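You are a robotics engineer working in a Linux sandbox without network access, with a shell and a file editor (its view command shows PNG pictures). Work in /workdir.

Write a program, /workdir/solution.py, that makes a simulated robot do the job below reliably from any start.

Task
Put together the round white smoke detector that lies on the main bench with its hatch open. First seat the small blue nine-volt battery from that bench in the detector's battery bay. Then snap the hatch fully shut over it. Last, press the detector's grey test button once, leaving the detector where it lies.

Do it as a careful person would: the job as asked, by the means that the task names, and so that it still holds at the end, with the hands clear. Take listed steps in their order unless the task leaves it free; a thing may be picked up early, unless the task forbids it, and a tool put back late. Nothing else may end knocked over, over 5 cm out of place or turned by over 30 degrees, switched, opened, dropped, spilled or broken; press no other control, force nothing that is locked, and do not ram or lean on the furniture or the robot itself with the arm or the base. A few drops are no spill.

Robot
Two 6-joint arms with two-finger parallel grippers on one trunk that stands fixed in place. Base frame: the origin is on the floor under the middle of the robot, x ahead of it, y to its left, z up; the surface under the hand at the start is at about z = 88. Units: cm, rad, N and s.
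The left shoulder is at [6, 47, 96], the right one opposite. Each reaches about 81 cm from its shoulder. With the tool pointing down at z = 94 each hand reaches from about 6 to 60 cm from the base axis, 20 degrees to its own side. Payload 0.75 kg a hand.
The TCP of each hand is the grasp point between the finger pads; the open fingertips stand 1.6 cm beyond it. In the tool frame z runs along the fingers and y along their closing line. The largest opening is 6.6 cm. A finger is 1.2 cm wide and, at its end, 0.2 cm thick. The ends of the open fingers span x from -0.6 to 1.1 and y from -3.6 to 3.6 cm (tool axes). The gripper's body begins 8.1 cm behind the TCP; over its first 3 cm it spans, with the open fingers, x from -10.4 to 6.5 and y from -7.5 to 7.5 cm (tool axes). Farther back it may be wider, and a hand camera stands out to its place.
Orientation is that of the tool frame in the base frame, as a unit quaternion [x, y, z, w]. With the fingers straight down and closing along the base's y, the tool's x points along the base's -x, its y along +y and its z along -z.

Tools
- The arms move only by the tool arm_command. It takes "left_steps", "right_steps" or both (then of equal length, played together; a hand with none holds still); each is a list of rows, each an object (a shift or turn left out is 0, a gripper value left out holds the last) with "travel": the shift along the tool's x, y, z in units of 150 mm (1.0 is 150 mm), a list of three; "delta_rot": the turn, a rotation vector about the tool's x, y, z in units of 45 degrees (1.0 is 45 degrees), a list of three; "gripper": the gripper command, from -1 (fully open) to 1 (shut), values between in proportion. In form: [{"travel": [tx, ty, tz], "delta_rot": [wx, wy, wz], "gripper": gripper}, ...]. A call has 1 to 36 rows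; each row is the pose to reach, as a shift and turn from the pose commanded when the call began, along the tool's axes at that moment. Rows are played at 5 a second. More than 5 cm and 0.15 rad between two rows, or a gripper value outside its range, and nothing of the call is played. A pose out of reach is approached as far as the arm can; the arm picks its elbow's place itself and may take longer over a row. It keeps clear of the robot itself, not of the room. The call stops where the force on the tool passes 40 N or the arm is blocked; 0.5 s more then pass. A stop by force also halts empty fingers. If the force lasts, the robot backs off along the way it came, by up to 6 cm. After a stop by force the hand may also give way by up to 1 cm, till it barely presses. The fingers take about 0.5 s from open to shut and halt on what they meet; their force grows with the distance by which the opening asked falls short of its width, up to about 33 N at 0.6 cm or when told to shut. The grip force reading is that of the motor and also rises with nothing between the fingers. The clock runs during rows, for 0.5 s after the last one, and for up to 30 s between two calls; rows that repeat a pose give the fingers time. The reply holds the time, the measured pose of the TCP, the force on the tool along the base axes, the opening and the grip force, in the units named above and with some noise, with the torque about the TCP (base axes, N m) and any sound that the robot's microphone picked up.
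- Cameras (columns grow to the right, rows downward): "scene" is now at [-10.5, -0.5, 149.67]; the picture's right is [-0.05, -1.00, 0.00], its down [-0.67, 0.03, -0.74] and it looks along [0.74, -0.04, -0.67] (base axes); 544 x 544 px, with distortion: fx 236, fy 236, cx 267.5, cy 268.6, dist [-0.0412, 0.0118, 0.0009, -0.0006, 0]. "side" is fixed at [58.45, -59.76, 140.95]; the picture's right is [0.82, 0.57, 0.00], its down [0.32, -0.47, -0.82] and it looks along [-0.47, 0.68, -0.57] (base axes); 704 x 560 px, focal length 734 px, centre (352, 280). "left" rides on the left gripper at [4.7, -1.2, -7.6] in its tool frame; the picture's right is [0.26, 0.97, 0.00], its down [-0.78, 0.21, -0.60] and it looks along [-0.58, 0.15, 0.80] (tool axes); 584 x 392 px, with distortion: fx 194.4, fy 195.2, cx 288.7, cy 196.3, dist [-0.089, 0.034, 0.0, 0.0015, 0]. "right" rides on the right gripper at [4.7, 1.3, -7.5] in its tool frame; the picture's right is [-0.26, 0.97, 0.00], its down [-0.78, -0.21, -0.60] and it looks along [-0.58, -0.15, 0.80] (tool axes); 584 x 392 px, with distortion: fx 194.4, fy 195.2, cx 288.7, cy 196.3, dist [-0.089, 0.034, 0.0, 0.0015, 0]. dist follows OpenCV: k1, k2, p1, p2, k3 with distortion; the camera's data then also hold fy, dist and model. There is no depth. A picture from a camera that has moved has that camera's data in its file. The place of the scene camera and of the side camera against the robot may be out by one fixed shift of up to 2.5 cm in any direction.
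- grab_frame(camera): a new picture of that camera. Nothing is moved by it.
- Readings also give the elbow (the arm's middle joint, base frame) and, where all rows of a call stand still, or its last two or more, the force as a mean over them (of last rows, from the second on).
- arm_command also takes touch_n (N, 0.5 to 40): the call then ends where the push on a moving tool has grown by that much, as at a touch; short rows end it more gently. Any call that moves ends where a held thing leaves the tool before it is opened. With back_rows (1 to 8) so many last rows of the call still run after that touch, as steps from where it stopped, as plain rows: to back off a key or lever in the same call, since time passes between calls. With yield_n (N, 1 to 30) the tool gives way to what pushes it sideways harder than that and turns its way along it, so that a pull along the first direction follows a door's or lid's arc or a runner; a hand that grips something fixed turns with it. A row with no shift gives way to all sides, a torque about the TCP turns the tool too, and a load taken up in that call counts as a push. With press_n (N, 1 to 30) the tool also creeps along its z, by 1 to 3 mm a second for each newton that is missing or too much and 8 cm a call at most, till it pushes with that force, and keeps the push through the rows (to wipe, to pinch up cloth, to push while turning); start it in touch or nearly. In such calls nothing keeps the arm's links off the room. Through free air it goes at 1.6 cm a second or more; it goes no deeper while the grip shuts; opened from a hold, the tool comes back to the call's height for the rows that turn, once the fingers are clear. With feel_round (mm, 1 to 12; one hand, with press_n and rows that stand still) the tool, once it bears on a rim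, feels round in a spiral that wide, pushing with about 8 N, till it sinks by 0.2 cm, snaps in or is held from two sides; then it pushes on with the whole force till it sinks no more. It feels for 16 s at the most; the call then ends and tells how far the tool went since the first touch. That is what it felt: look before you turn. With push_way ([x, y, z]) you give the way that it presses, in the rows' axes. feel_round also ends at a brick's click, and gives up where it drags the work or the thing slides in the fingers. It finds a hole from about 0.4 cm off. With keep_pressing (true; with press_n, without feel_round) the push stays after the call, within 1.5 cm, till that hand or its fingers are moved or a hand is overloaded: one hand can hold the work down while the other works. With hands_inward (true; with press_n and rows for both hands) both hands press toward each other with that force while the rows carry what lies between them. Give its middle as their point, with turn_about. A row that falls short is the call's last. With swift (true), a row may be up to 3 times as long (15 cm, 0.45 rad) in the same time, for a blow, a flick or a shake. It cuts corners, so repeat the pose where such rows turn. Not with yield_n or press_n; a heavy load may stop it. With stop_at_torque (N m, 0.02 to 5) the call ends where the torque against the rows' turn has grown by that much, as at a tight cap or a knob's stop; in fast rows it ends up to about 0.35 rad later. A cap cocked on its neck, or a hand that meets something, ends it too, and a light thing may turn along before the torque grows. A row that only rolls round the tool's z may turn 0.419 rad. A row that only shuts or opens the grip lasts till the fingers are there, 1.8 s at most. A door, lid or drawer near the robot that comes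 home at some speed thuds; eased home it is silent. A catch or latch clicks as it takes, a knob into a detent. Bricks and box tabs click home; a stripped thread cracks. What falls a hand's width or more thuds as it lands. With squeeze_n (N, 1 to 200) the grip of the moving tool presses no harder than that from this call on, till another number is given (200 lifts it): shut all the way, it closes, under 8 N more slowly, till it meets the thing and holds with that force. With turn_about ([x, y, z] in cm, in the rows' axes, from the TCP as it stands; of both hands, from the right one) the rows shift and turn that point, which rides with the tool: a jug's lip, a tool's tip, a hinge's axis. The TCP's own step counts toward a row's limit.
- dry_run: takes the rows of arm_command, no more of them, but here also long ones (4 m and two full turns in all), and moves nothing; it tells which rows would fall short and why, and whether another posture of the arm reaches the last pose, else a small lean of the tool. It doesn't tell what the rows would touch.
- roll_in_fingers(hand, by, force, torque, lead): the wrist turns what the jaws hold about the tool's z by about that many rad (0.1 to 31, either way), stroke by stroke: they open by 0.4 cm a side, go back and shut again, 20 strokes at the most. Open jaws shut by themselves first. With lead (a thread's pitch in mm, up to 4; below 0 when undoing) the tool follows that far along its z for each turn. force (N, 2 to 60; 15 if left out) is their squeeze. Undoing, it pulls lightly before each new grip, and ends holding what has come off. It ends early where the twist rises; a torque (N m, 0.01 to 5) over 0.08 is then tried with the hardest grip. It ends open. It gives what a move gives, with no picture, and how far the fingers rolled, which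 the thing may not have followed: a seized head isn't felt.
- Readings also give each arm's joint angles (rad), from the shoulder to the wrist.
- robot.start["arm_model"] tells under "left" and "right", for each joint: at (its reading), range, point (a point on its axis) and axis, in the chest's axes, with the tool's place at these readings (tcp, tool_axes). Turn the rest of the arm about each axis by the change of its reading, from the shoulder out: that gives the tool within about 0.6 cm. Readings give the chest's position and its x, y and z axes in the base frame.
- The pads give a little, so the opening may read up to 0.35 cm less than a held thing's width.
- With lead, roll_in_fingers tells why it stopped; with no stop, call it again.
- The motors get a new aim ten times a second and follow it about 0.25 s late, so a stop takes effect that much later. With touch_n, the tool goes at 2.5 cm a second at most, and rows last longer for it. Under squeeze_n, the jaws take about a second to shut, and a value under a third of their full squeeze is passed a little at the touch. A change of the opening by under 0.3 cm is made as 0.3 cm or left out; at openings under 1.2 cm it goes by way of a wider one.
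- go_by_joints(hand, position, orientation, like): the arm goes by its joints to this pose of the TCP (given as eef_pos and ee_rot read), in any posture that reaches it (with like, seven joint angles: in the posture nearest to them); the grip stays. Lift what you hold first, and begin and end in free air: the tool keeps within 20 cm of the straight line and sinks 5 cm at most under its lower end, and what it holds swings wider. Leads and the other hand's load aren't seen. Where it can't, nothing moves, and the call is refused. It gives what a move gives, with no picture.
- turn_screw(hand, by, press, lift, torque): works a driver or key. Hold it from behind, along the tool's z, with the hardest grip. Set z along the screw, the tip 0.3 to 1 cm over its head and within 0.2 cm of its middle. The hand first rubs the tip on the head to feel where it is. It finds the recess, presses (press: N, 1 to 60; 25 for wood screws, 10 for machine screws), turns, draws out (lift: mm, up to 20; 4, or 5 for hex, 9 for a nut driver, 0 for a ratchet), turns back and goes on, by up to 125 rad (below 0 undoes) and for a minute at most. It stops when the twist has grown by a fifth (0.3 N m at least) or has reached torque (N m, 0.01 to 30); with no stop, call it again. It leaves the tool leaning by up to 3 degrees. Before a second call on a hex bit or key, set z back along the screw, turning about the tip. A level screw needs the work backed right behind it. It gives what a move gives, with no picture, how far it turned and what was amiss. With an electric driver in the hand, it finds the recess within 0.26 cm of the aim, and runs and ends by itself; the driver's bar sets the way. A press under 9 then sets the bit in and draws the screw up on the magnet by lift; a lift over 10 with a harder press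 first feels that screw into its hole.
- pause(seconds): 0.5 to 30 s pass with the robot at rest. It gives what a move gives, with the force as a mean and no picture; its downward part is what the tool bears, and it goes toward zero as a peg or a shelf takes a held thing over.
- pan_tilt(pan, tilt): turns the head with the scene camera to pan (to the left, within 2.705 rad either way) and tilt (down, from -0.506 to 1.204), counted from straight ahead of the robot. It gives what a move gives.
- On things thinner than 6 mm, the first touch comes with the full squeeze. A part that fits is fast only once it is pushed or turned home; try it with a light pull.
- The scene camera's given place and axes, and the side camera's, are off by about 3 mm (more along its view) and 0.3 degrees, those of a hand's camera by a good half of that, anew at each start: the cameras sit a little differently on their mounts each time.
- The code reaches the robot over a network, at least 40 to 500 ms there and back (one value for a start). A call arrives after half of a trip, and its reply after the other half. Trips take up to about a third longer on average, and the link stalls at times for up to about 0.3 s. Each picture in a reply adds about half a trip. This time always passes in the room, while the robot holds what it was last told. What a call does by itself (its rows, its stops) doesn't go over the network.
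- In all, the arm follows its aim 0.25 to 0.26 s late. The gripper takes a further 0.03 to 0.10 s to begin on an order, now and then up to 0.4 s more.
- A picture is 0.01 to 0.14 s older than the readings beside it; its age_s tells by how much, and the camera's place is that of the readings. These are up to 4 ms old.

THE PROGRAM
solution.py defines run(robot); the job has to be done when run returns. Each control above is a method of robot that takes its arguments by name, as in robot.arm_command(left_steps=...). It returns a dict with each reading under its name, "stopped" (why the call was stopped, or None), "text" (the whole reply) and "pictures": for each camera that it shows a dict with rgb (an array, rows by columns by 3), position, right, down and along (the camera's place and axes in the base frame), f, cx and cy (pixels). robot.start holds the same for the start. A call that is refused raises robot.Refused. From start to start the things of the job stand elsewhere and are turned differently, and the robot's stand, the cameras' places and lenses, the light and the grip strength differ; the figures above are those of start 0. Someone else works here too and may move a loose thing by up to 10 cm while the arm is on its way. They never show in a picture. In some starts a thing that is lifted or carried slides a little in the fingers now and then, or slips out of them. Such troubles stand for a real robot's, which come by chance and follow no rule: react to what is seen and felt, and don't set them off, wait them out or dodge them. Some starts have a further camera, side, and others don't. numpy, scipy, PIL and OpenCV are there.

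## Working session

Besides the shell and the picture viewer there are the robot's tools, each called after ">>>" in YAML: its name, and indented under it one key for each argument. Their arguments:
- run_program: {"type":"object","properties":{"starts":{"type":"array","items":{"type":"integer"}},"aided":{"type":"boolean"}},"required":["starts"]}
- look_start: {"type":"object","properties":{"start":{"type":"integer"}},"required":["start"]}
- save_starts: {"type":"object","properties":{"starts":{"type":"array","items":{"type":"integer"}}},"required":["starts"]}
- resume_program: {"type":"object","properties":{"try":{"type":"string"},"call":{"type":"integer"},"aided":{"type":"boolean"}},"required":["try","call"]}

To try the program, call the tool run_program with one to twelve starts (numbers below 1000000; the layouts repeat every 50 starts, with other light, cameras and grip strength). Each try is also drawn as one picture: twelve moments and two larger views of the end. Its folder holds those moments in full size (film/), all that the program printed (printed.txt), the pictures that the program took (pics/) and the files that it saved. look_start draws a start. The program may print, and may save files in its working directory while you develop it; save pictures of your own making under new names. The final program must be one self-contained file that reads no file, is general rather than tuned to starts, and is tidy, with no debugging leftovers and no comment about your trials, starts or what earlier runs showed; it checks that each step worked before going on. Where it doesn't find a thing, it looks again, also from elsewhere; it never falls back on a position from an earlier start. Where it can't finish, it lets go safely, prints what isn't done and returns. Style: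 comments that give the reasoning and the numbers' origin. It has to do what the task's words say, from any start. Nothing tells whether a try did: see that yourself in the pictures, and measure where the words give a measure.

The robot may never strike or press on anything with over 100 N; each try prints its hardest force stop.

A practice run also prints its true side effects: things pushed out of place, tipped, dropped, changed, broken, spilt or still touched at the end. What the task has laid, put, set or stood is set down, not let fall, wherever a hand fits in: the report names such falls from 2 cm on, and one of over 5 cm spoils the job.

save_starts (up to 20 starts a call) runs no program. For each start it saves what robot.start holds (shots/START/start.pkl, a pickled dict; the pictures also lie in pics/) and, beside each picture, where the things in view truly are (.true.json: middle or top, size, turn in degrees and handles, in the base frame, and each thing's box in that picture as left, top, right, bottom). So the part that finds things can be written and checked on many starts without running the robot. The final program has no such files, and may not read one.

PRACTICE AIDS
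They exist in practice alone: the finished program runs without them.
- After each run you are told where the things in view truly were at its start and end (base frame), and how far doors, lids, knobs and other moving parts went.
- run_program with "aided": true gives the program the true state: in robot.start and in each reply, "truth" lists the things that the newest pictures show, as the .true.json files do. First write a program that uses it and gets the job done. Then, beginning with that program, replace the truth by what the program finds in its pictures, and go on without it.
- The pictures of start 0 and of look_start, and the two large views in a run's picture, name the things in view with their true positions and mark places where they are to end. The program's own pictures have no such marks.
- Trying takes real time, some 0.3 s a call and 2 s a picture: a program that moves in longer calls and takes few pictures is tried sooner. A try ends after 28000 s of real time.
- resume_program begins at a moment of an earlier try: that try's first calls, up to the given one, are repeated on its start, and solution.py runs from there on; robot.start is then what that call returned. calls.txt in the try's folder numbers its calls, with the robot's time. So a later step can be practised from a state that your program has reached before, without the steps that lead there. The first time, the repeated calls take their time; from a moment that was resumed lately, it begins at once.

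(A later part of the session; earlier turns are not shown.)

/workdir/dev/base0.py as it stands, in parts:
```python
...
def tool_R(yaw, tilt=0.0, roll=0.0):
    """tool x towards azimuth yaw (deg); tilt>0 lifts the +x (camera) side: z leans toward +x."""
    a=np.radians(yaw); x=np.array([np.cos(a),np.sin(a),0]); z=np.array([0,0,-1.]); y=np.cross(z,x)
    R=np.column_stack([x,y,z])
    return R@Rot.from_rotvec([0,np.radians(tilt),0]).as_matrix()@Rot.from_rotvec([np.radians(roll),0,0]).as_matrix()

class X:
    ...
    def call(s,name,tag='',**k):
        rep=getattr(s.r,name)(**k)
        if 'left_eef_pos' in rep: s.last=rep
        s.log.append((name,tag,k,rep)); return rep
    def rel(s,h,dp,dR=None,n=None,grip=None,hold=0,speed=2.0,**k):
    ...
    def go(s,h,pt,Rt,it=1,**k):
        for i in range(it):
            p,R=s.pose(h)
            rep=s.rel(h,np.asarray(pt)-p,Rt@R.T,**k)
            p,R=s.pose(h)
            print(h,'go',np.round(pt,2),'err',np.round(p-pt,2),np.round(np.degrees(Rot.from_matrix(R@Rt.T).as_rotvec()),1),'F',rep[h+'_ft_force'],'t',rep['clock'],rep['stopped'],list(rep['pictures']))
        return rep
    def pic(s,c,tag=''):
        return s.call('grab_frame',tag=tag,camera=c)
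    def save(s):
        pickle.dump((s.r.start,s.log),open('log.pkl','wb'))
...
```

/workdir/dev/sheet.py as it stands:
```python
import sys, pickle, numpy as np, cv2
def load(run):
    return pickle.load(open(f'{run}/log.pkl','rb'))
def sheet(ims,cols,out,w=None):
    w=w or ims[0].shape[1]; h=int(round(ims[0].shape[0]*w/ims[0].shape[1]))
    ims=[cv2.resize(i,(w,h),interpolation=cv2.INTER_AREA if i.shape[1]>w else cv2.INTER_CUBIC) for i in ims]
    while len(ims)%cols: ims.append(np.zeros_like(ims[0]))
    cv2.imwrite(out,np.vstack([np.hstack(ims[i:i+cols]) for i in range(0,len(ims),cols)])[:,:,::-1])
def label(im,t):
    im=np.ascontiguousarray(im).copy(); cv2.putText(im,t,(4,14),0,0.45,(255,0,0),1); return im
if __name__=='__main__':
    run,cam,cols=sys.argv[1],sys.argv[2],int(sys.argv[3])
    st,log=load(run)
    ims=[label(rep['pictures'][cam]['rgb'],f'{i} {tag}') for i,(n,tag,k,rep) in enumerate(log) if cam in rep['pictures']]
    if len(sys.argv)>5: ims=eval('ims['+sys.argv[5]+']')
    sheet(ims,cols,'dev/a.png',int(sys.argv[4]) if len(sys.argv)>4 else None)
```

View /workdir/dev/a.png

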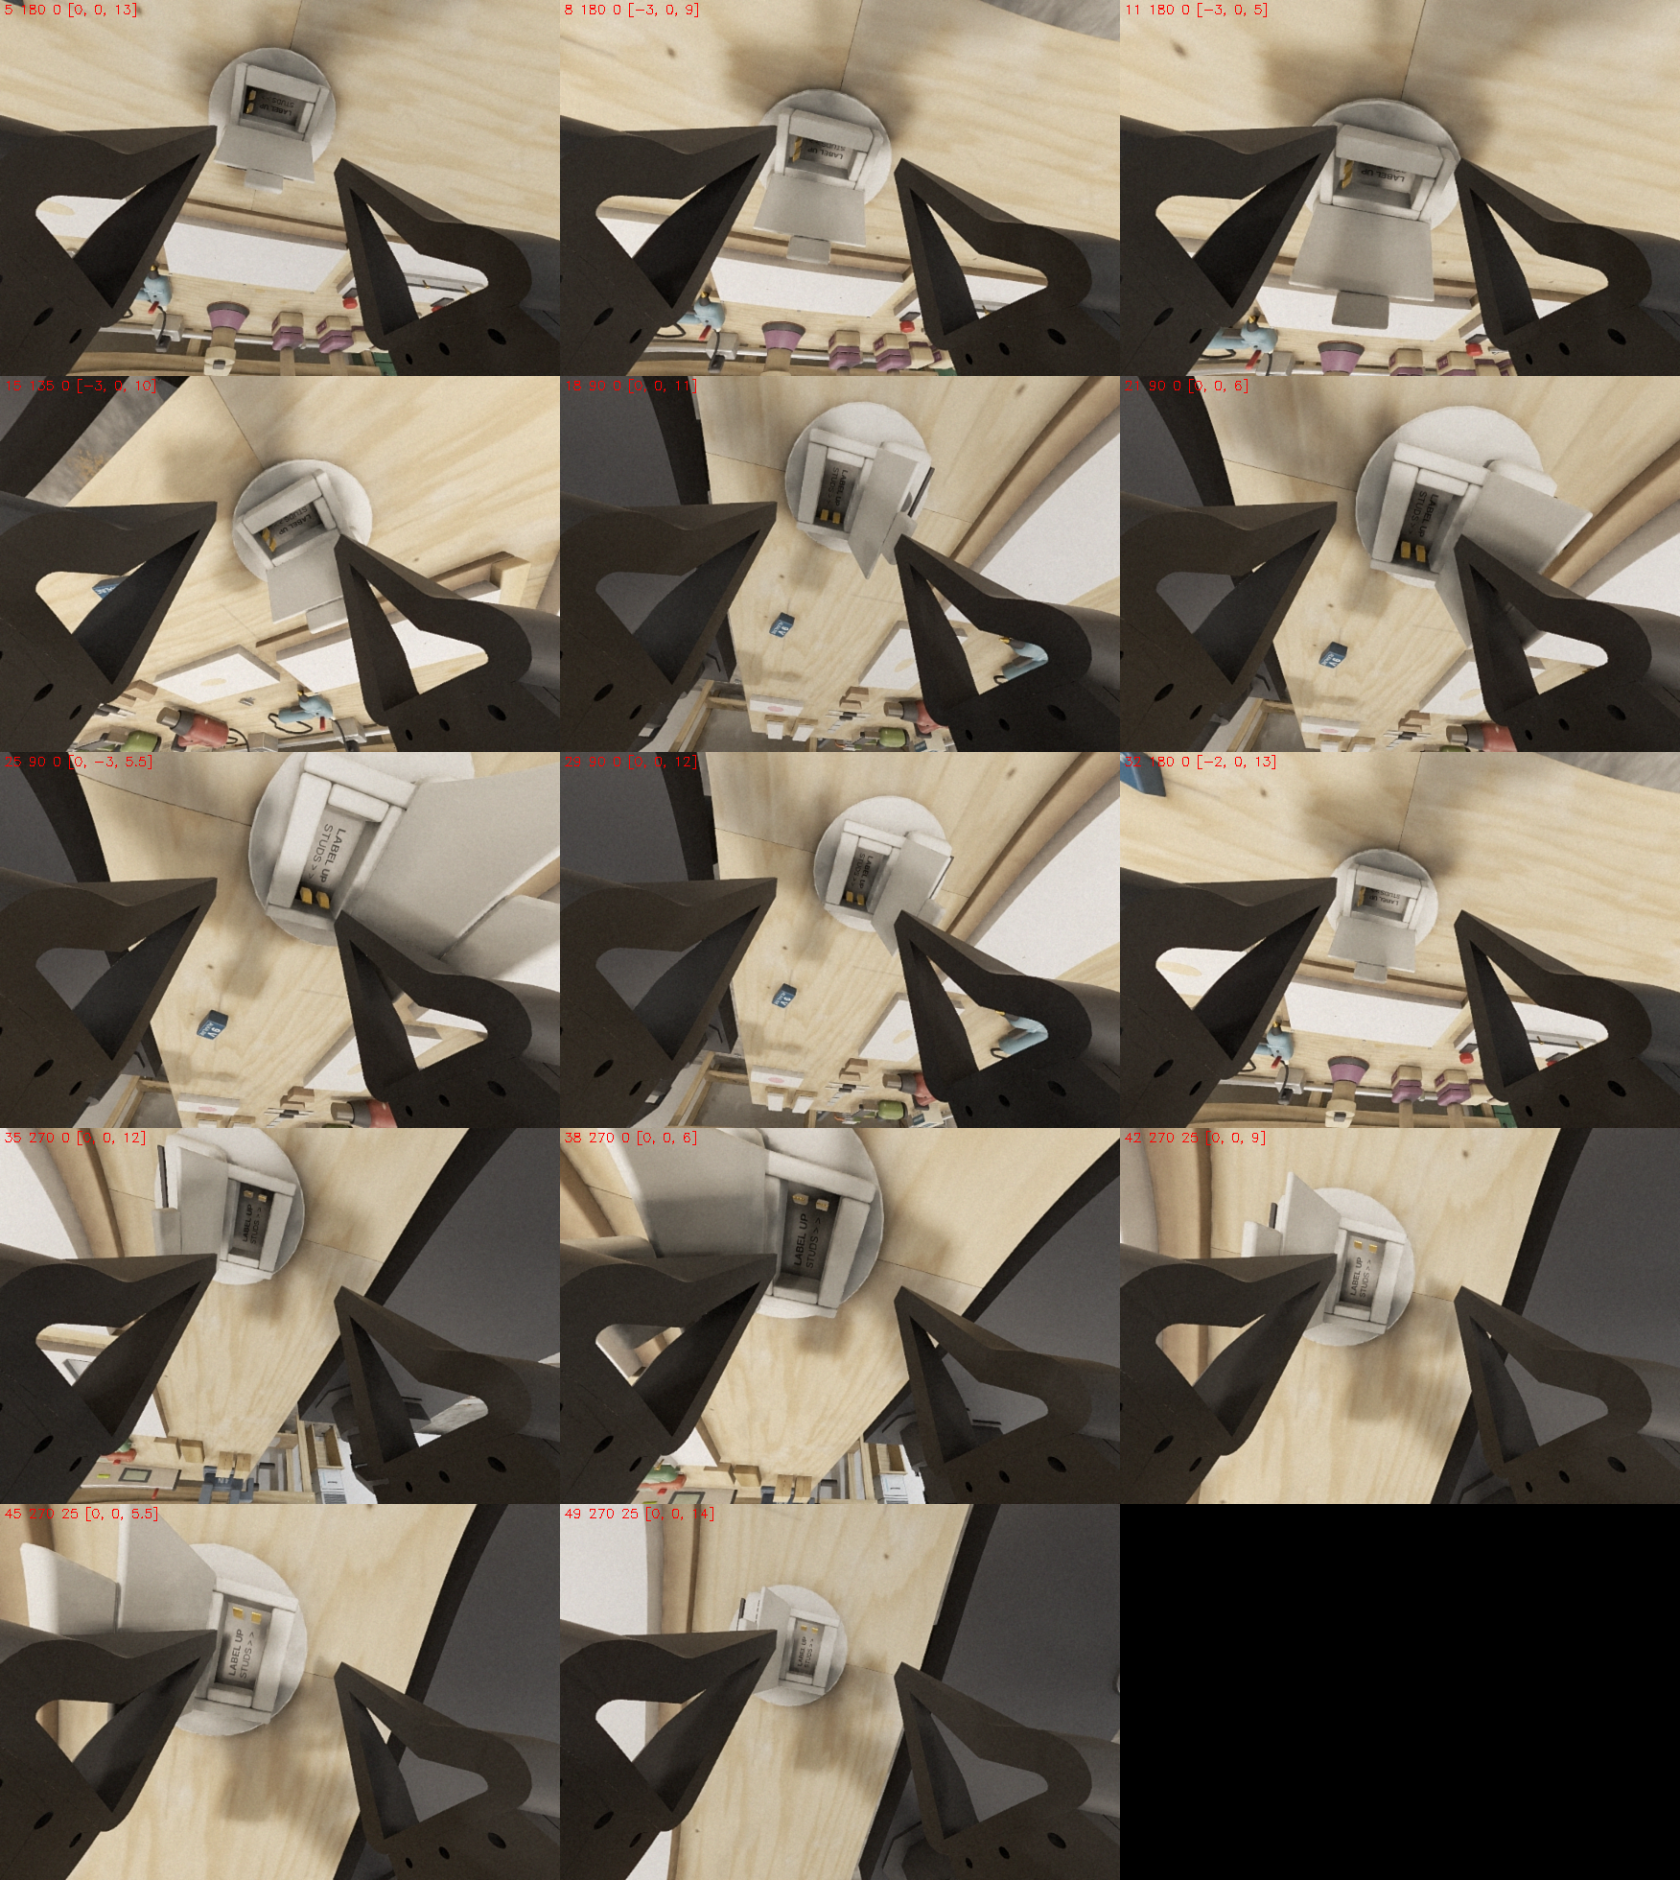

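```bash
cd /workdir; python3 - <<'E'
import sys; sys.path.insert(0,'dev')
from sheet import *
st,log=load('runs/003_start14')
def z(i,c,cx,cy,h):
    im=log[i][3]['pictures'][c]['rgb']; p=cv2.copyMakeBorder(im,200,200,200,200,0)
    return cv2.resize(p[cy-h+200:cy+h+200,cx-h+200:cx+h+200],(760,760),interpolation=cv2.INTER_CUBIC)
sheet([z(25,'left',350,95,100),z(21,'left',335,125,100),z(38,'left',255,115,100),z(45,'left',255,150,100)],2,'dev/a.png')
sheet([log[i][3]['pictures']['side']['rgb'] for i in (12,22,39,46)],2,'dev/b.png')
E
```

```text
(no output)
```

View /workdir/dev/a.png

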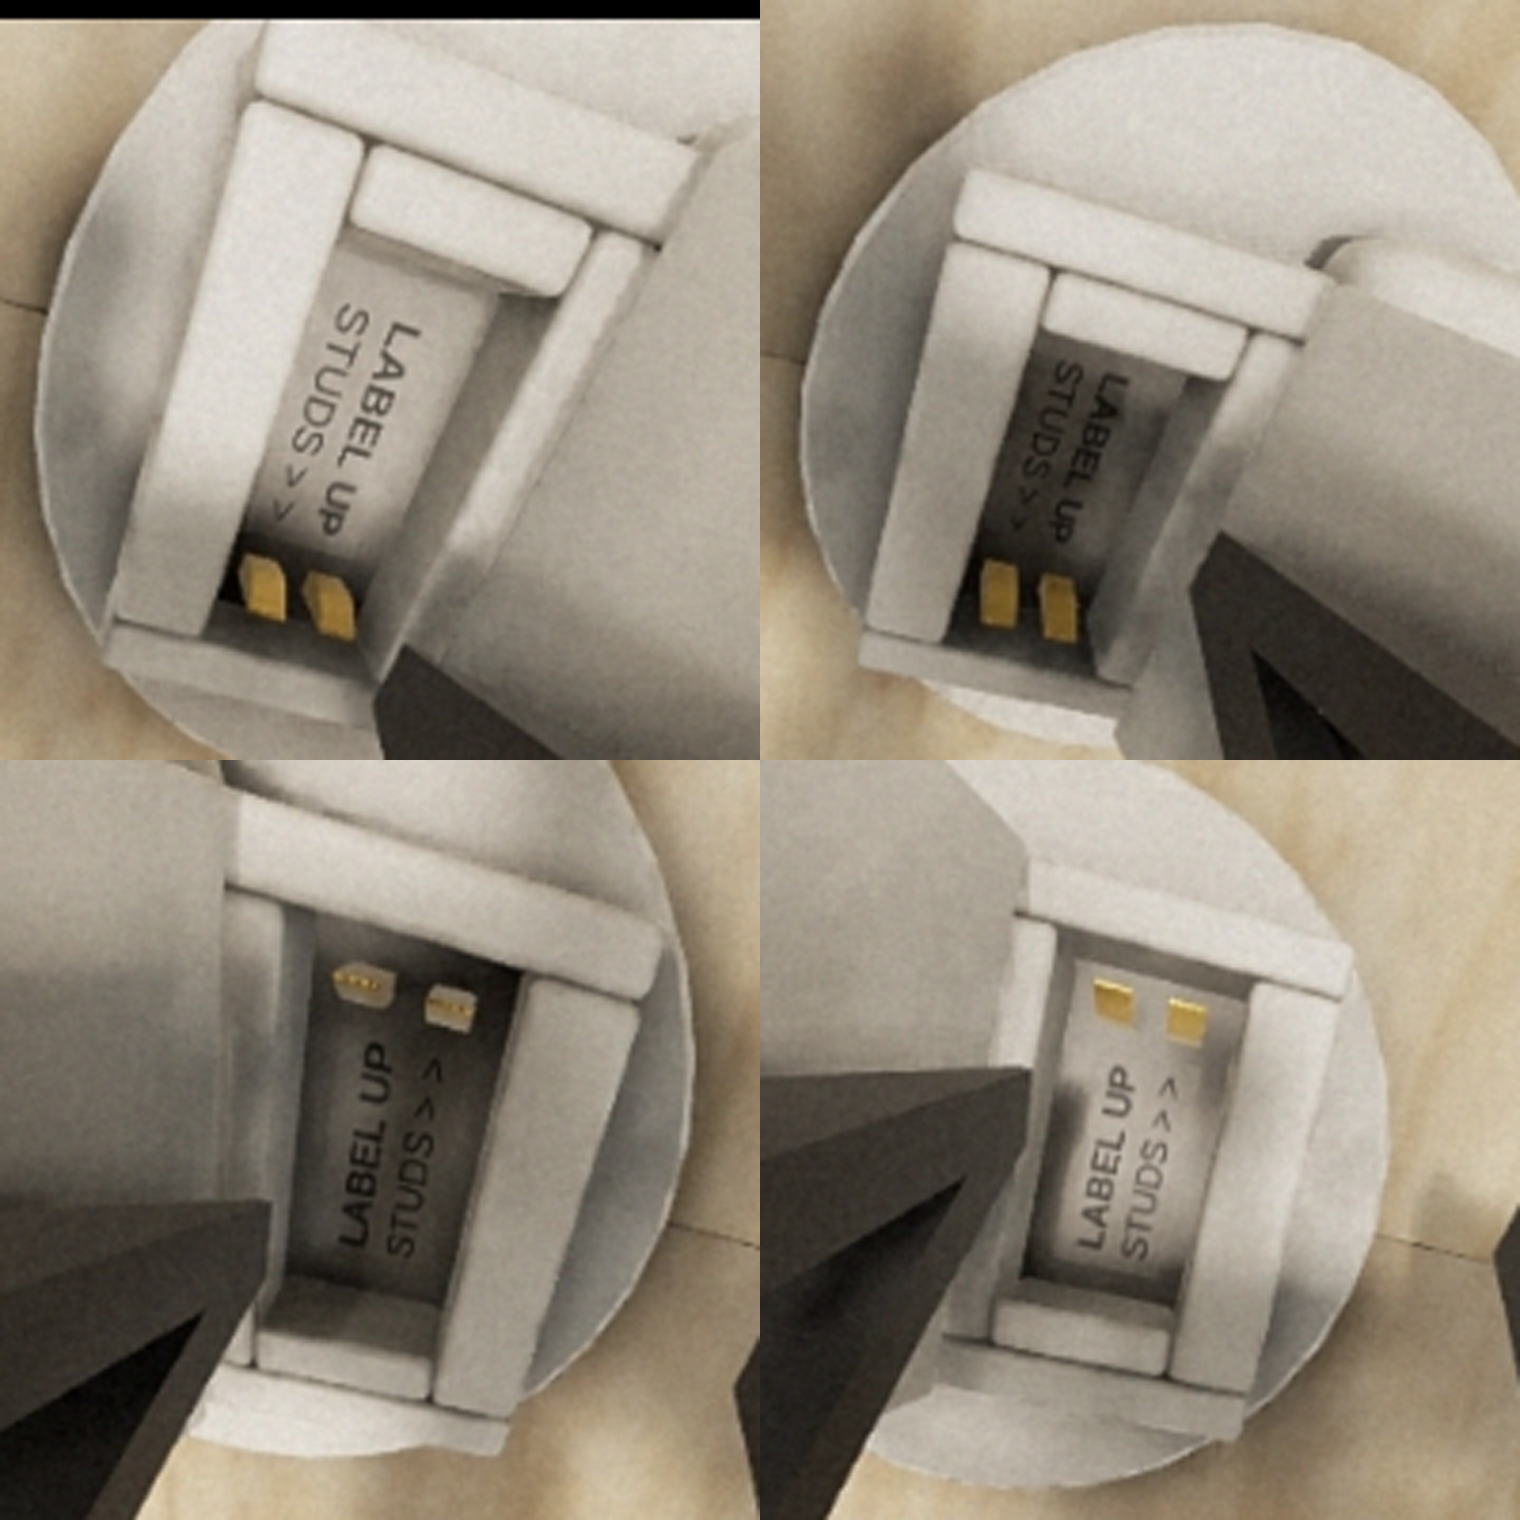

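View /workdir/dev/b.png

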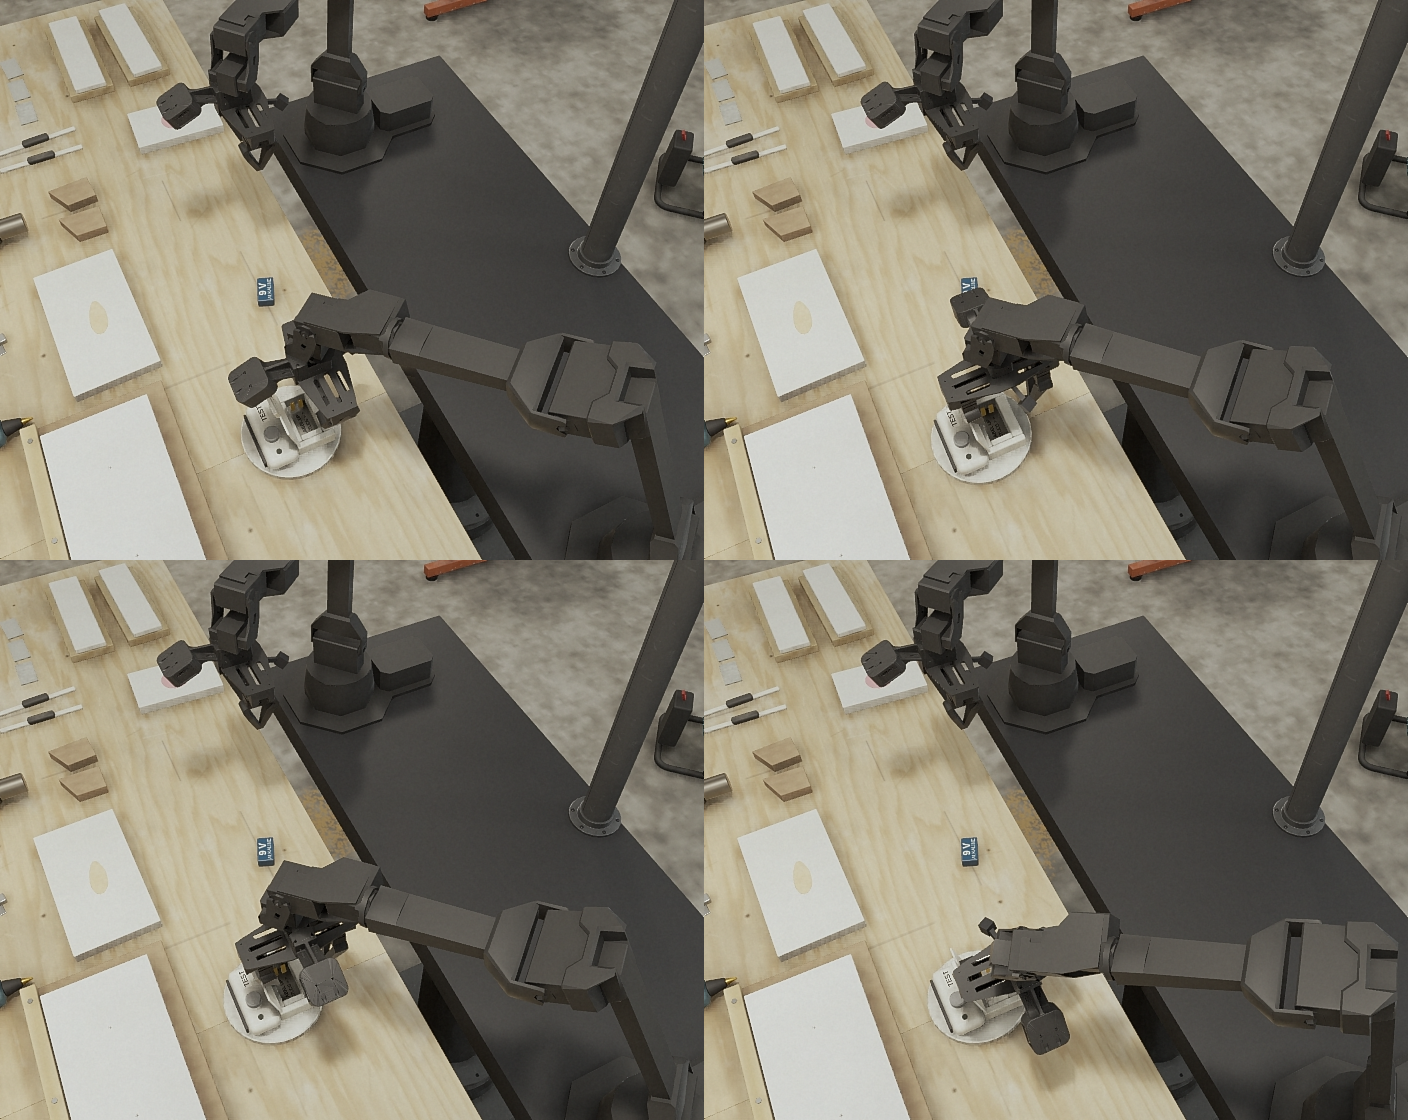

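```bash
cd /workdir; cat > dev/geo.py <<'E'
import numpy as np, cv2
from scipy.spatial.transform import Rotation as Rot
class Cam:
    def __init__(s,p):
        s.rgb=p['rgb']; s.K=np.array([[p['f'],0,p['cx']],[0,p.get('fy',p['f']),p['cy']],[0,0,1.]])
        s.d=np.array(p.get('dist',np.zeros(5)),float)
        R=np.column_stack([p['right'],p['down'],p['along']]); u,_,v=np.linalg.svd(R)
        s.T=np.eye(4); s.T[:3,:3]=u@v; s.T[:3,3]=p['position']
    def px(s,P):
        P=np.asarray(P,float); z=np.maximum(P[...,2],1e-3); x=P[...,0]/z; y=P[...,1]/z; r=x*x+y*y; k1,k2,p1,p2,k3=s.d
        g=1+r*(k1+r*(k2+r*k3))
        return np.stack([s.K[0,0]*(x*g+2*p1*x*y+p2*(r+2*x*x))+s.K[0,2], s.K[1,1]*(y*g+p1*(r+2*y*y)+2*p2*x*y)+s.K[1,2]],-1)
    def ray(s,uv):
        n=cv2.undistortPointsIter(np.asarray(uv,float).reshape(-1,1,2),s.K,s.d,None,None,(3,50,1e-9)).reshape(-1,2)
        return np.column_stack([n,np.ones(len(n))])
def T6(v):
    T=np.eye(4); T[:3,:3]=Rot.from_rotvec(v[3:6]).as_matrix(); T[:3,3]=v[:3]; return T
def V6(T): return np.r_[T[:3,3],Rot.from_matrix(T[:3,:3]).as_rotvec()]
def ap(T,P): return np.asarray(P,float)@T[:3,:3].T+T[:3,3]
inv=np.linalg.inv
def flat(x,y,z,yaw): return T6([x,y,z,0,0,np.radians(yaw)])
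def rect(cam,Tco,z,x0,x1,y0,y1,s):
    X,Y=np.meshgrid(np.arange(x0,x1,1/s),np.arange(y1,y0,-1/s))
    uv=cam.px(ap(Tco,np.stack([X,Y,np.full_like(X,z)],-1))).astype(np.float32)
    return cv2.remap(cam.rgb,uv[...,0],uv[...,1],cv2.INTER_CUBIC)
E
cat > dev/ba.py <<'E'
import sys; sys.path.insert(0,'dev')
from sheet import *; from geo import *
from scipy.optimize import least_squares
st,log=load('runs/003_start14')
names=['xr','xs','yo','yi','yb','ybo','xb','xro','xso','sx0','sz0','sx1','sz1','sy','sw']
p0=[-3.3,3.3,-4.9,-3.5,-.5,.3,-2.55,-4.3,4.3,2.2,2.5,2.8,3.2,.65,.35]
def pts(p):
    xr,xs,yo,yi,yb,ybo,xb,xro,xso,sx0,sz0,sx1,sz1,sy,sw=p; yi=-3.5; yb=-.5
    d=dict(ro=(xr,yo,3.55),ri=(xr,yi,3.55),rb=(xr,yb,3.55),rbo=(xr,ybo,3.55),bi=(xb,yi,3.55),bb=(xb,yb,3.55),so=(xs,yo,3.55),si=(xs,yi,3.55),sb=(xs,yb,3.55),sbo=(xs,ybo,3.55),cr=(xro,yo,3.55),cs=(xso,yo,3.55))
    return d
obs={25:((350,95,0,0),dict(ro=(253,97),ri=(366,140),rb=(594,226),rbo=(660,248),bi=(345,222),bb=(565,298),so=(113,620),si=(207,638),cs=(100,663))),
21:((335,125,760,0),dict(ro=(950,237),ri=(1055,268),rb=(1250,330),rbo=(1303,342),bi=(1040,330),bb=(1230,382),so=(862,627),si=(945,643),cr=(968,168),cs=(858,665))),
38:((255,115,0,760),dict(so=(640,1003),si=(525,975),sb=(285,903),cs=(665,928),ro=(515,1420),ri=(432,1402),rb=(254,1367),cr=(503,1455),bi=(440,1358),bb=(258,1327))),
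45:((255,150,760,760),dict(so=(1345,1002),si=(1253,984),sb=(1057,925),sbo=(1015,913),cs=(1355,945),ro=(1248,1394),ri=(1168,1378),rb=(993,1342),rbo=(943,1336),cr=(1240,1440),bi=(1175,1335),bb=(995,1297)))}
rim={25:[(34,400),(68,240),(180,60),(60,550),(200,750)],21:[(800,410),(855,235),(980,102),(1230,22),(1450,110),(830,560),(1000,722)],38:[(695,1130),(665,1255),(580,1360),(630,800),(350,1456)],45:[(1390,1150),(1345,1330),(1050,1487),(1290,900),(1130,780)]}
cams={i:Cam(log[i][3]['pictures']['left']) for i in obs}
def U(i,q):
    cx,cy,a,b=obs[i][0]; return np.array([cx-100+(q[0]-a+.5)/3.8-.5,cy-100+(q[1]-b+.5)/3.8-.5])
T0={i:inv(cams[i].T)@flat(42.5 if i>21 else 42,9.7,88,-90) for i in obs}
def res(v):
    P=pts(v[:15]); r=[]
    for k,i in enumerate(obs):
        T=T0[i]@T6(v[16+6*k:22+6*k])
        for n,q in obs[i][1].items(): r+=list(cams[i].px(ap(T,P[n]))-U(i,q))
        Ti=inv(T); d=cams[i].ray([U(i,q) for q in rim[i]])@Ti[:3,:3].T; o=Ti[:3,3]
        X=o+d*((v[15]-o[2])/d[:,2])[:,None]; r+=list((np.hypot(X[:,0],X[:,1])-7)*12)
    return np.r_[r,(v[:15]-p0)*.01]
o=least_squares(res,np.r_[p0,1.2,np.zeros(24)])
print(dict(zip(names+['rimz'],np.round(o.x[:16],2))),np.std(o.fun))
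ims=[];TT={}
for k,i in enumerate(obs):
    T=T0[i]@T6(o.x[16+6*k:22+6*k]); TT[i]=T
    D=flat(42.5 if i>21 else 42,9.7,88,-90); E=D@inv(T)
    print(i,'true cam - read cam',np.round(E[:3,3]-cams[i].T[:3,3],2),np.round(np.degrees(Rot.from_matrix(E[:3,:3]@cams[i].T[:3,:3].T).as_rotvec()),1))
pickle.dump(TT,open('dev/TT.pkl','wb'))
# triangulate the spring corners (front spring, y=-2.65; back spring y=-1.35)
def tri(o):
    A=np.zeros((3,3));b=np.zeros(3)
    for i,q in o.items():
        Ti=inv(TT[i]); d=Ti[:3,:3]@cams[i].ray([U(i,q)])[0]; d/=np.linalg.norm(d); M=np.eye(3)-np.outer(d,d); A+=M;b+=M@Ti[:3,3]
    return np.round(np.linalg.solve(A,b),2)
print('top front', tri({25:(250,612),21:(981,624),38:(476,990),45:(1206,1002)}), tri({25:(286,622),21:(1018,626),38:(428,984),45:(1170,997)}))
print('top back', tri({25:(322,632),21:(1043,640),38:(397,970),45:(1134,986)}), tri({25:(356,641),21:(1078,643),38:(345,962),45:(1094,978)}))
print('knee', tri({25:(250,560),21:(979,572),45:(1204,1030)}),tri({25:(322,578),21:(1040,585),45:(1133,1012)}))
E
python3 dev/ba.py
```

```text
{'xr': np.float64(-3.13), 'xs': np.float64(3.39), 'yo': np.float64(-4.95), 'yi': np.float64(-3.5), 'yb': np.float64(-0.5), 'ybo': np.float64(0.3), 'xb': np.float64(-2.33), 'xro': np.float64(-3.96), 'xso': np.float64(4.22), 'sx0': np.float64(2.2), 'sz0': np.float64(2.5), 'sx1': np.float64(2.8), 'sz1': np.float64(3.2), 'sy': np.float64(0.65), 'sw': np.float64(0.35), 'rimz': np.float64(1.0)} 0.7174424245010964
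25 true cam - read cam [ 0.44 -1.04  0.01] [ 3.5  1.8 -0. ]
21 true cam - read cam [ 0.23 -0.88  0.07] [ 1.7  0.9 -0.2]
38 true cam - read cam [-0.34  0.25 -0.25] [ 0.6 -1.8 -1.1]
45 true cam - read cam [-0.26  0.31 -0.2 ] [-0.7 -1.4 -0.7]
top front [ 2.96 -2.87  3.11] [ 2.9  -2.24  3.08]
top back [ 2.92 -1.73  3.25] [ 2.89 -1.08  3.18]
knee [ 2.63 -2.89  1.75] [ 2.61 -1.59  1.73]
```

```bash
cd /workdir; python3 - <<'E'
import sys; sys.path.insert(0,'dev')
from sheet import *
import json
st,log=load('runs/003_start14')
def z(im,cx,cy,h):
    p=cv2.copyMakeBorder(im,200,200,200,200,0)
    c=cv2.resize(p[cy-h+200:cy+h+200,cx-h+200:cx+h+200],(520,520),interpolation=cv2.INTER_CUBIC).astype(float)
    return np.clip((c-c.min())/(np.percentile(c,99)-c.min())*255,0,255).astype(np.uint8)
L=lambda i: log[i][3]['pictures']['left']['rgb']
ims=[z(L(5),268,105,22),z(L(8),252,152,22),z(L(11),243,180,26),z(L(15),282,170,22)]
for s in (4,10):
    d=pickle.load(open(f'shots/{s}/start.pkl','rb')); T={t['name']:t for t in json.load(open(f'shots/{s}/pics/000_side.true.json'))['things']}
    l,t,r,b=T['battery contact springs']['box']; ims.append(z(d['pictures']['side']['rgb'],(l+r)//2,(t+b)//2,22))
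sheet(ims,3,'dev/a.png')
for i,(n,tag,k,rep) in enumerate(log):
    if n=='grab_frame' and i in(5,8,11,21,25): print(i,[(t['name'],t.get('box')) for t in rep['truth'] if 'spring' in t['name']])
E
```

```text
5 [('battery contact springs', None)]
8 [('battery contact springs', None)]
11 [('battery contact springs', None)]
21 [('battery contact springs', None)]
25 [('battery contact springs', None)]
```

View /workdir/dev/a.png

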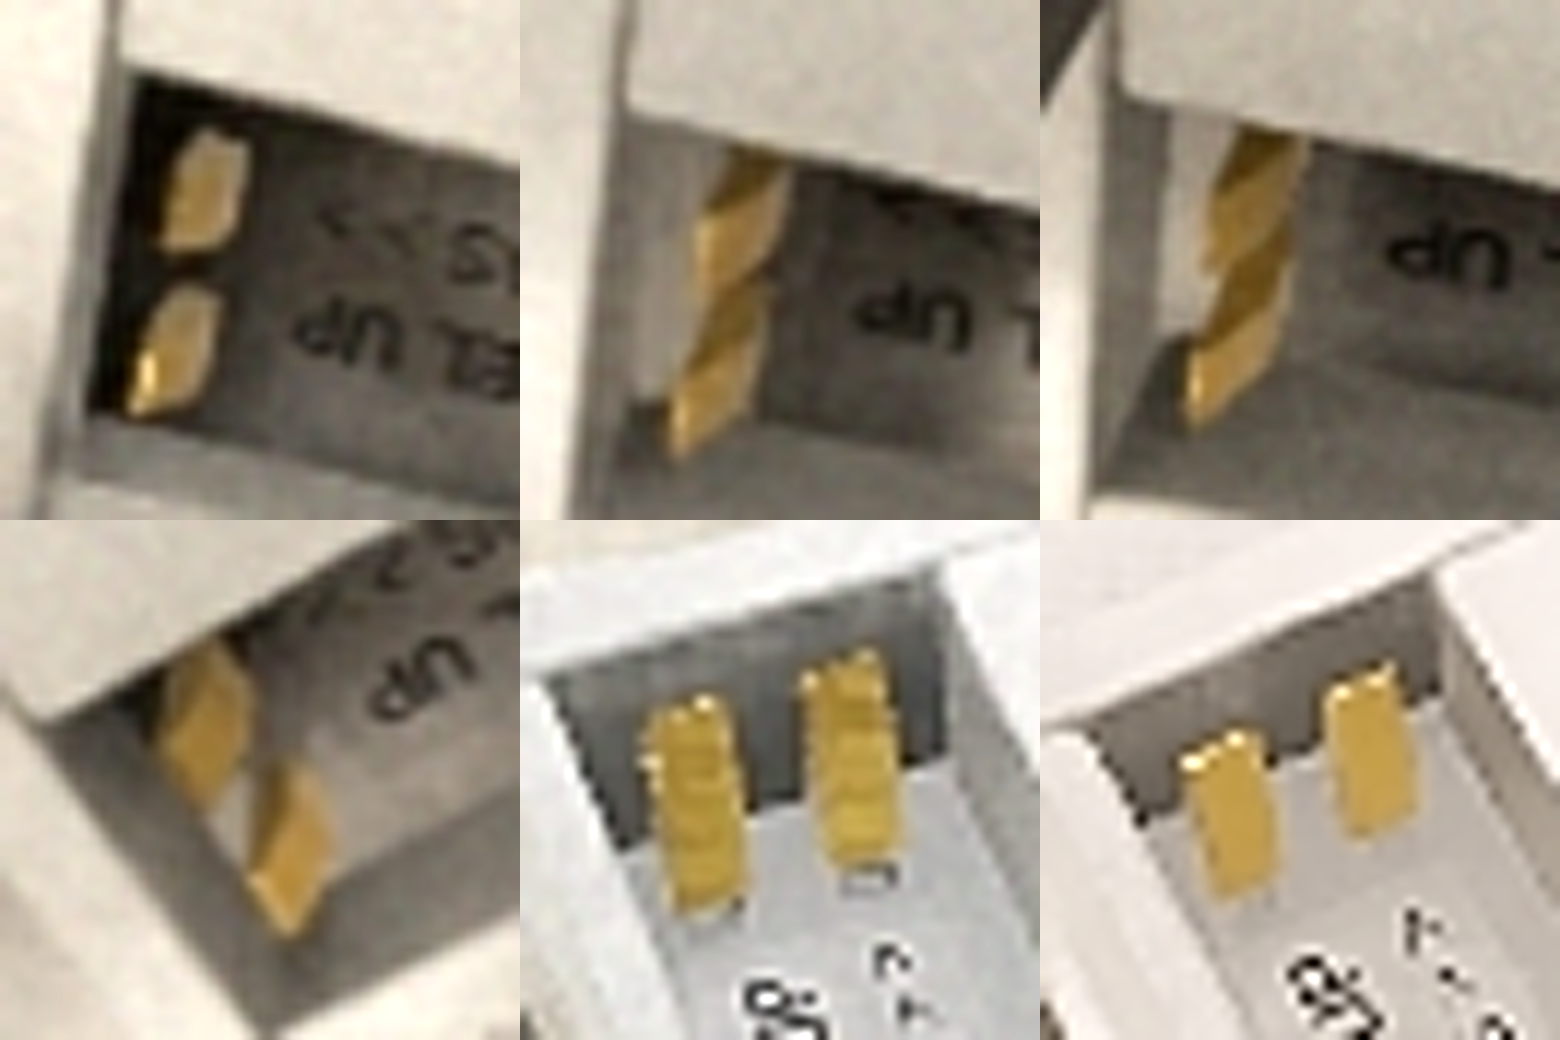

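```bash
cd /workdir; cat > dev/kin.py <<'E'
import numpy as np
from scipy.spatial.transform import Rotation as Rot
J=[0,1,3,4,5,6]
class Kin:
    def __init__(s,start,h):
        m=start['arm_model'][h]; C=np.array(start['chest axes']).T; c=np.array(start['chest position'])
        s.at=np.array(m['at'])[J]; s.rng=np.array(m['range'])[J]
        s.pt=np.array(m['point'])[J]@C.T+c; s.ax=np.array(m['axis'])[J]@C.T; s.ax/=np.linalg.norm(s.ax,axis=1)[:,None]
        s.T0=np.eye(4); s.T0[:3,:3]=Rot.from_matrix(C@np.array(m['tool_axes']).T).as_matrix(); s.T0[:3,3]=C@m['tcp']+c
    def fk(s,q):
        T=np.eye(4); A=[];P=[]
        Rs=Rot.from_rotvec(s.ax*(q-s.at)[:,None]).as_matrix()
        for a,p,R in zip(s.ax,s.pt,Rs):
            A.append(T[:3,:3]@a); P.append(T[:3,:3]@p+T[:3,3])
            E=np.eye(4); E[:3,:3]=R; E[:3,3]=p-R@p; T=T@E
        T=T@s.T0; A=np.array(A);P=np.array(P)
        return T,np.vstack([np.cross(A,T[:3,3]-P).T,A.T])
    def ik(s,T,q):
        q=q.copy(); W=np.r_[1,1,1,20,20,20]
        for i in range(60):
            F,Jm=s.fk(q); e=np.r_[T[:3,3]-F[:3,3],Rot.from_matrix(T[:3,:3]@F[:3,:3].T).as_rotvec()]*W
            if np.linalg.norm(e)<1e-3: break
            A=Jm*W[:,None]; d=np.linalg.solve(A.T@A+0.3*np.eye(6),A.T@e); q=np.clip(q+d*min(1,.4/np.abs(d).max()),*s.rng.T)
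        return q,np.linalg.norm(e)
def poseT(rep,h):
    T=np.eye(4); T[:3,:3]=Rot.from_quat(rep[h+'_ee_rot']).as_matrix(); T[:3,3]=rep[h+'_eef_pos']; return T
def rowT(r):
    T=np.eye(4); T[:3,:3]=Rot.from_rotvec(np.array(r.get('delta_rot',[0,0,0]))*np.pi/4).as_matrix(); T[:3,3]=np.array(r.get('travel',[0,0,0]))*15; return T
E
python3 - <<'E'
import sys; sys.path.insert(0,'dev')
from sheet import *; from kin import *
np.set_printoptions(precision=2,suppress=True,linewidth=200)
st,log=load('runs/003_start14'); h='left'; K=Kin(st,h); C=poseT(st,h); qp=np.array(st[h+'_joint angles'])[J]
print(K.pt, K.T0[:3,3])
for n,tag,k,rep in log:
    if h+'_steps' not in k: continue
    C=C@rowT(k[h+'_steps'][-1]); q=np.array(rep[h+'_joint angles'])[J]; F,_=K.fk(q); M=poseT(rep,h)
    qc,e=K.ik(C,q)
    print('fk err',F[:3,3]-M[:3,3],'dq',np.round((q-qp)*1000).astype(int),'cmd-q',np.round((qc-q)*1000).astype(int)); qp=q
E
```

```text
[[  5.99  47.01  91.21]
 [  5.99  47.01  96.01]
 [ 11.12  41.   125.56]
 [ 23.88  26.07 129.31]
 [ 30.26  18.6  131.19]
 [ 30.17  18.68 120.72]] [ 30.1   18.75 111.22]
fk err [-0.01  0.    0.  ] dq [  -2  406 -288    0 -124   -2] cmd-q [ -3   7 -11  -1  -1  -4]
fk err [ 0.    0.04 -0.01] dq [ -5   7 -12   0   0  -5] cmd-q [  0   8 -12  -3   0  -2]
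fk err [ 0.04  0.06 -0.01] dq [  44  -29  223   -2 -170   44] cmd-q [  5 -38  22  -3 -10   4]
fk err [-0.    0.07  0.01] dq [  8 -53  44  -3 -17   8] cmd-q [  3 -29   8   0  -2   2]
fk err [ 0.   -0.    0.03] dq [   0   -2   91    3 -112    0] cmd-q [ 1  3  3  2 -2 -3]
fk err [-0.05 -0.01  0.04] dq [-1 25  3  3 -3 -8] cmd-q [ 1 12 -9 -1  1  2]
fk err [0.04 0.04 0.03] dq [  -2    0 -138   -3  151 -770] cmd-q [ 4 -7 -7 -1  5 -6]
fk err [0.03 0.05 0.02] dq [  0   0  -2   0   4 -16] cmd-q [  4 -27  -1   0   3  -2]
fk err [ 0.01 -0.01 -0.05] dq [ -39   23 -139   -3   77 -822] cmd-q [ -5   7 -11   3   5  -8]
fk err [ 0.   -0.   -0.03] dq [ -8  33 -14   5   3 -12] cmd-q [-4  7 -5  0  1 -1]
fk err [-0.05 -0.01  0.01] dq [   0    7  136    0 -155    3] cmd-q [-4 15  9 -2 -6  2]
fk err [-0.03 -0.02  0.04] dq [ 0 10 10  0 -7  0] cmd-q [-3 11 13 -3 -6  6]
fk err [0.02 0.01 0.05] dq [  26   91 -123    0   49   35] cmd-q [10 10 -1 -4 -7 13]
fk err [ 0.05  0.02 -0.02] dq [ 17   7 -25  -9   7  18] cmd-q [  6   3   7   1 -13   1]
fk err [-0.   -0.03  0.03] dq [-33 -77 -16   4 124 -39] cmd-q [ -5 -37   0   4  -2 -10]
fk err [-0.01 -0.01 -0.04] dq [-12 -40 -10  10  15 -12] cmd-q [ -3 -34  -3  -2  -3  -8]
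fk err [-0.03  0.03 -0.  ] dq [  28  -49   38   -9   -5 1592] cmd-q [  3 -36  12   1  -2   5]
fk err [0.01 0.02 0.03] dq [ 7 -5 16  0 -3  9] cmd-q [  3 -33  11   2   2   9]
fk err [ 0.03  0.02 -0.02] dq [ -26   16  -38    4    8 1544] cmd-q [-4  6 -4  1 -2  6]
fk err [ 0.06  0.09 -0.05] dq [-6 33 -4  0 -8  5] cmd-q [ -5  15 -20  -1   6   0]
fk err [-0.02  0.02  0.  ] dq [  -5   26  138    0 -175    0] cmd-q [-3  9 10 -3 -7 -8]
fk err [ 0.    0.02 -0.03] dq [  0   2  35  -2 -21 -13] cmd-q [ 1  1  4 -3  1 -2]
fk err [-0.02  0.04  0.  ] dq [-118 -194  283  353 -335 -252] cmd-q [ -5 -27  10  11  -7  -7]
fk err [-0.01 -0.03 -0.01] dq [ -7 -26  10  22  -9  -9] cmd-q [ -5 -31  11   6  -7  -6]
fk err [-0.    0.04  0.03] dq [ -2  -2  66  25 -97 -45] cmd-q [ -2   2  16   0 -12  -5]
fk err [-0.03  0.04 -0.03] dq [  0  21  16  -4 -14  -3] cmd-q [ 1 11  8 -2 -2 -1]
fk err [ 0.01  0.01 -0.  ] dq [   0  -12 -197  -52  253  106] cmd-q [  3 -27  -6  -2   2   3]
fk err [-0.03  0.04  0.05] dq [  0 -35 -18   0   7   4] cmd-q [  6 -31   0  -3  -6   3]
```

```bash
cd /workdir; cat dev/base0.py - > solution.py <<'E'

def run(robot):
    x=X(robot)
    try:
        sp=robot.start['pictures']['side']; c=np.array(sp['position']); print(c, sp['along'], sp['f'])
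        x.go('right',[30,-35,108],tool_R(180),1)
        # hand profile for the side camera
        p=np.array([38,-2,110.]); d=c-p; d/=np.linalg.norm(d); el=np.degrees(np.arcsin(d[2])); az=np.degrees(np.arctan2(d[1],d[0])); print(az,el)
        x.go('left',p,tool_R(az+180,-el),2,grip=0.2); x.pic('side','x-view'); x.pic('left','gap')
        x.rel('left',[0,0,0],grip=1,hold=3); x.pic('side','x-view shut'); x.pic('left','shut')
        x.go('left',[36,5,108],tool_R(180),1,grip=-1)
        x.go('left',[38,0,110],tool_R(270,0,0),2); x.pic('side','y-view')
        x.go('left',[38,14,97],tool_R(270,20),2)
        for ax in range(3):
            for sg,n in ((1,6),(-1,10),(1,4)):
                for i in range(n):
                    d=np.zeros(3); d[ax]=sg*(0.1 if ax<2 else 0.4)
                    x.rel('left',d)
        for i in range(3): x.rel('left',[0,0,0])
        x.call('pause',seconds=3)
    finally:
        x.save()
E
```

```text
(no output)
```

>>> run_program:
  starts: [1]
  aided: true

```text
start 1: the program ran to its end; ended at 67 s after 78 calls; force stops 0; side effects: none; picture: runs/004_start1/film.png
truly, at the start (base frame, cm): nine-volt battery middle [40.6, -30.7, 88.8], turned 88.0 degrees; detector battery bay top [43.0, -0.1, 89.2], turned -90.0 degrees; battery hatch middle [46.1, 0.0, 94.8], turned to 105.0 degrees (shut 0.0, open 105.0); detector test button middle [48.0, 1.0, 92.2], slid to -0.0 (shut 0.0, open 0.4); battery contact springs middle [43.0, -2.5, 90.2], slid to -0.0 (shut 0.0, open 0.5); smoke detector middle [45.0, 0.0, 89.8], turned -90.0 degrees
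truly, at the end (base frame, cm): nine-volt battery middle [40.6, -30.7, 88.8], turned 88.0 degrees; detector battery bay top [43.0, -0.1, 89.2], turned -90.0 degrees; battery hatch middle [46.1, 0.0, 94.8], turned to 105.0 degrees (shut 0.0, open 105.0); detector test button middle [48.0, 1.0, 92.2], slid to -0.0 (shut 0.0, open 0.4); smoke detector middle [45.0, 0.0, 89.8], turned -90.0 degrees; marked drawer front middle [69.0, 2.0, 90.1], turned -90.0 degrees; freshly filled sample board middle [40.0, -68.0, 88.9], turned -93.0 degrees; mitred return piece middle [62.0, -50.0, 88.9], turned -90.0 degrees; filled trim board middle [65.0, -30.0, 88.9], turned -88.0 degrees; middle runner screw middle [69.0, 40.0, 91.0], slid to 0.0 (shut 0.0, open 1.4); mitred return piece middle [62.0, -57.5, 88.9], turned -85.0 degrees
truly, parts that move: battery hatch turns from 0 (shut) to 105 (open) degrees: 105 at the start, 105 to 105 on the way, 105 at the end; detector test button slides from 0 (shut) to 4 (open) mm: -0 at the start, -0 to -0 on the way, -0 at the end; battery contact springs slides from 0 (shut) to 5 (open) mm: -0 at the start, -0 to -0 on the way, -0 at the end; middle runner screw slides from 0 (shut) to 14 (open) mm: 0 at the start, 0 to 0 on the way, 0 at the end
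[ 82.64 -10.75 155.2 ] [-0.6924 -0.0379 -0.7205] 769.3
right go [ 30 -35 108] err [ 0.14  0.08 -0.32] [-0.2  0.8  0.1] F [10.2, 6.5, 7.0] t 3.0 None []
-11.090087707846802 44.8171177919105
left go [ 38.  -2. 110.] err [-0.3   0.35  0.33] [0.2 0.5 0.1] F [-7.6, 20.1, -8.2] t 5.1 None []
left go [ 38.  -2. 110.] err [ 0.09 -0.16 -0.07] [-0.  -0.3  0.2] F [-9.1, 22.2, -8.0] t 5.9 None []
left go [ 36   5 108] err [ 0.08  0.07 -0.03] [-0.1 -0.7 -0.1] F [-5.2, 8.0, -3.0] t 9.9 None []
left go [ 38   0 110] err [-1.88  5.1  -2.03] [  0.1  -0.6 -90.1] F [-6.2, 7.5, -2.7] t 10.7 None []
left go [ 38   0 110] err [-1.88  5.1  -2.03] [  0.1  -0.4 -86.7] F [-4.1, 6.8, -2.2] t 11.4 None []
left go [38 14 97] err [-0.11 -0.05 -1.31] [ 1.1  1.4 -0.6] F [14.4, -11.1, 1.5] t 14.5 None []
left go [38 14 97] err [ 0.01  0.05 -0.13] [ 0.  -0.   0.4] F [12.9, -10.1, 0.8] t 15.2 None []
```

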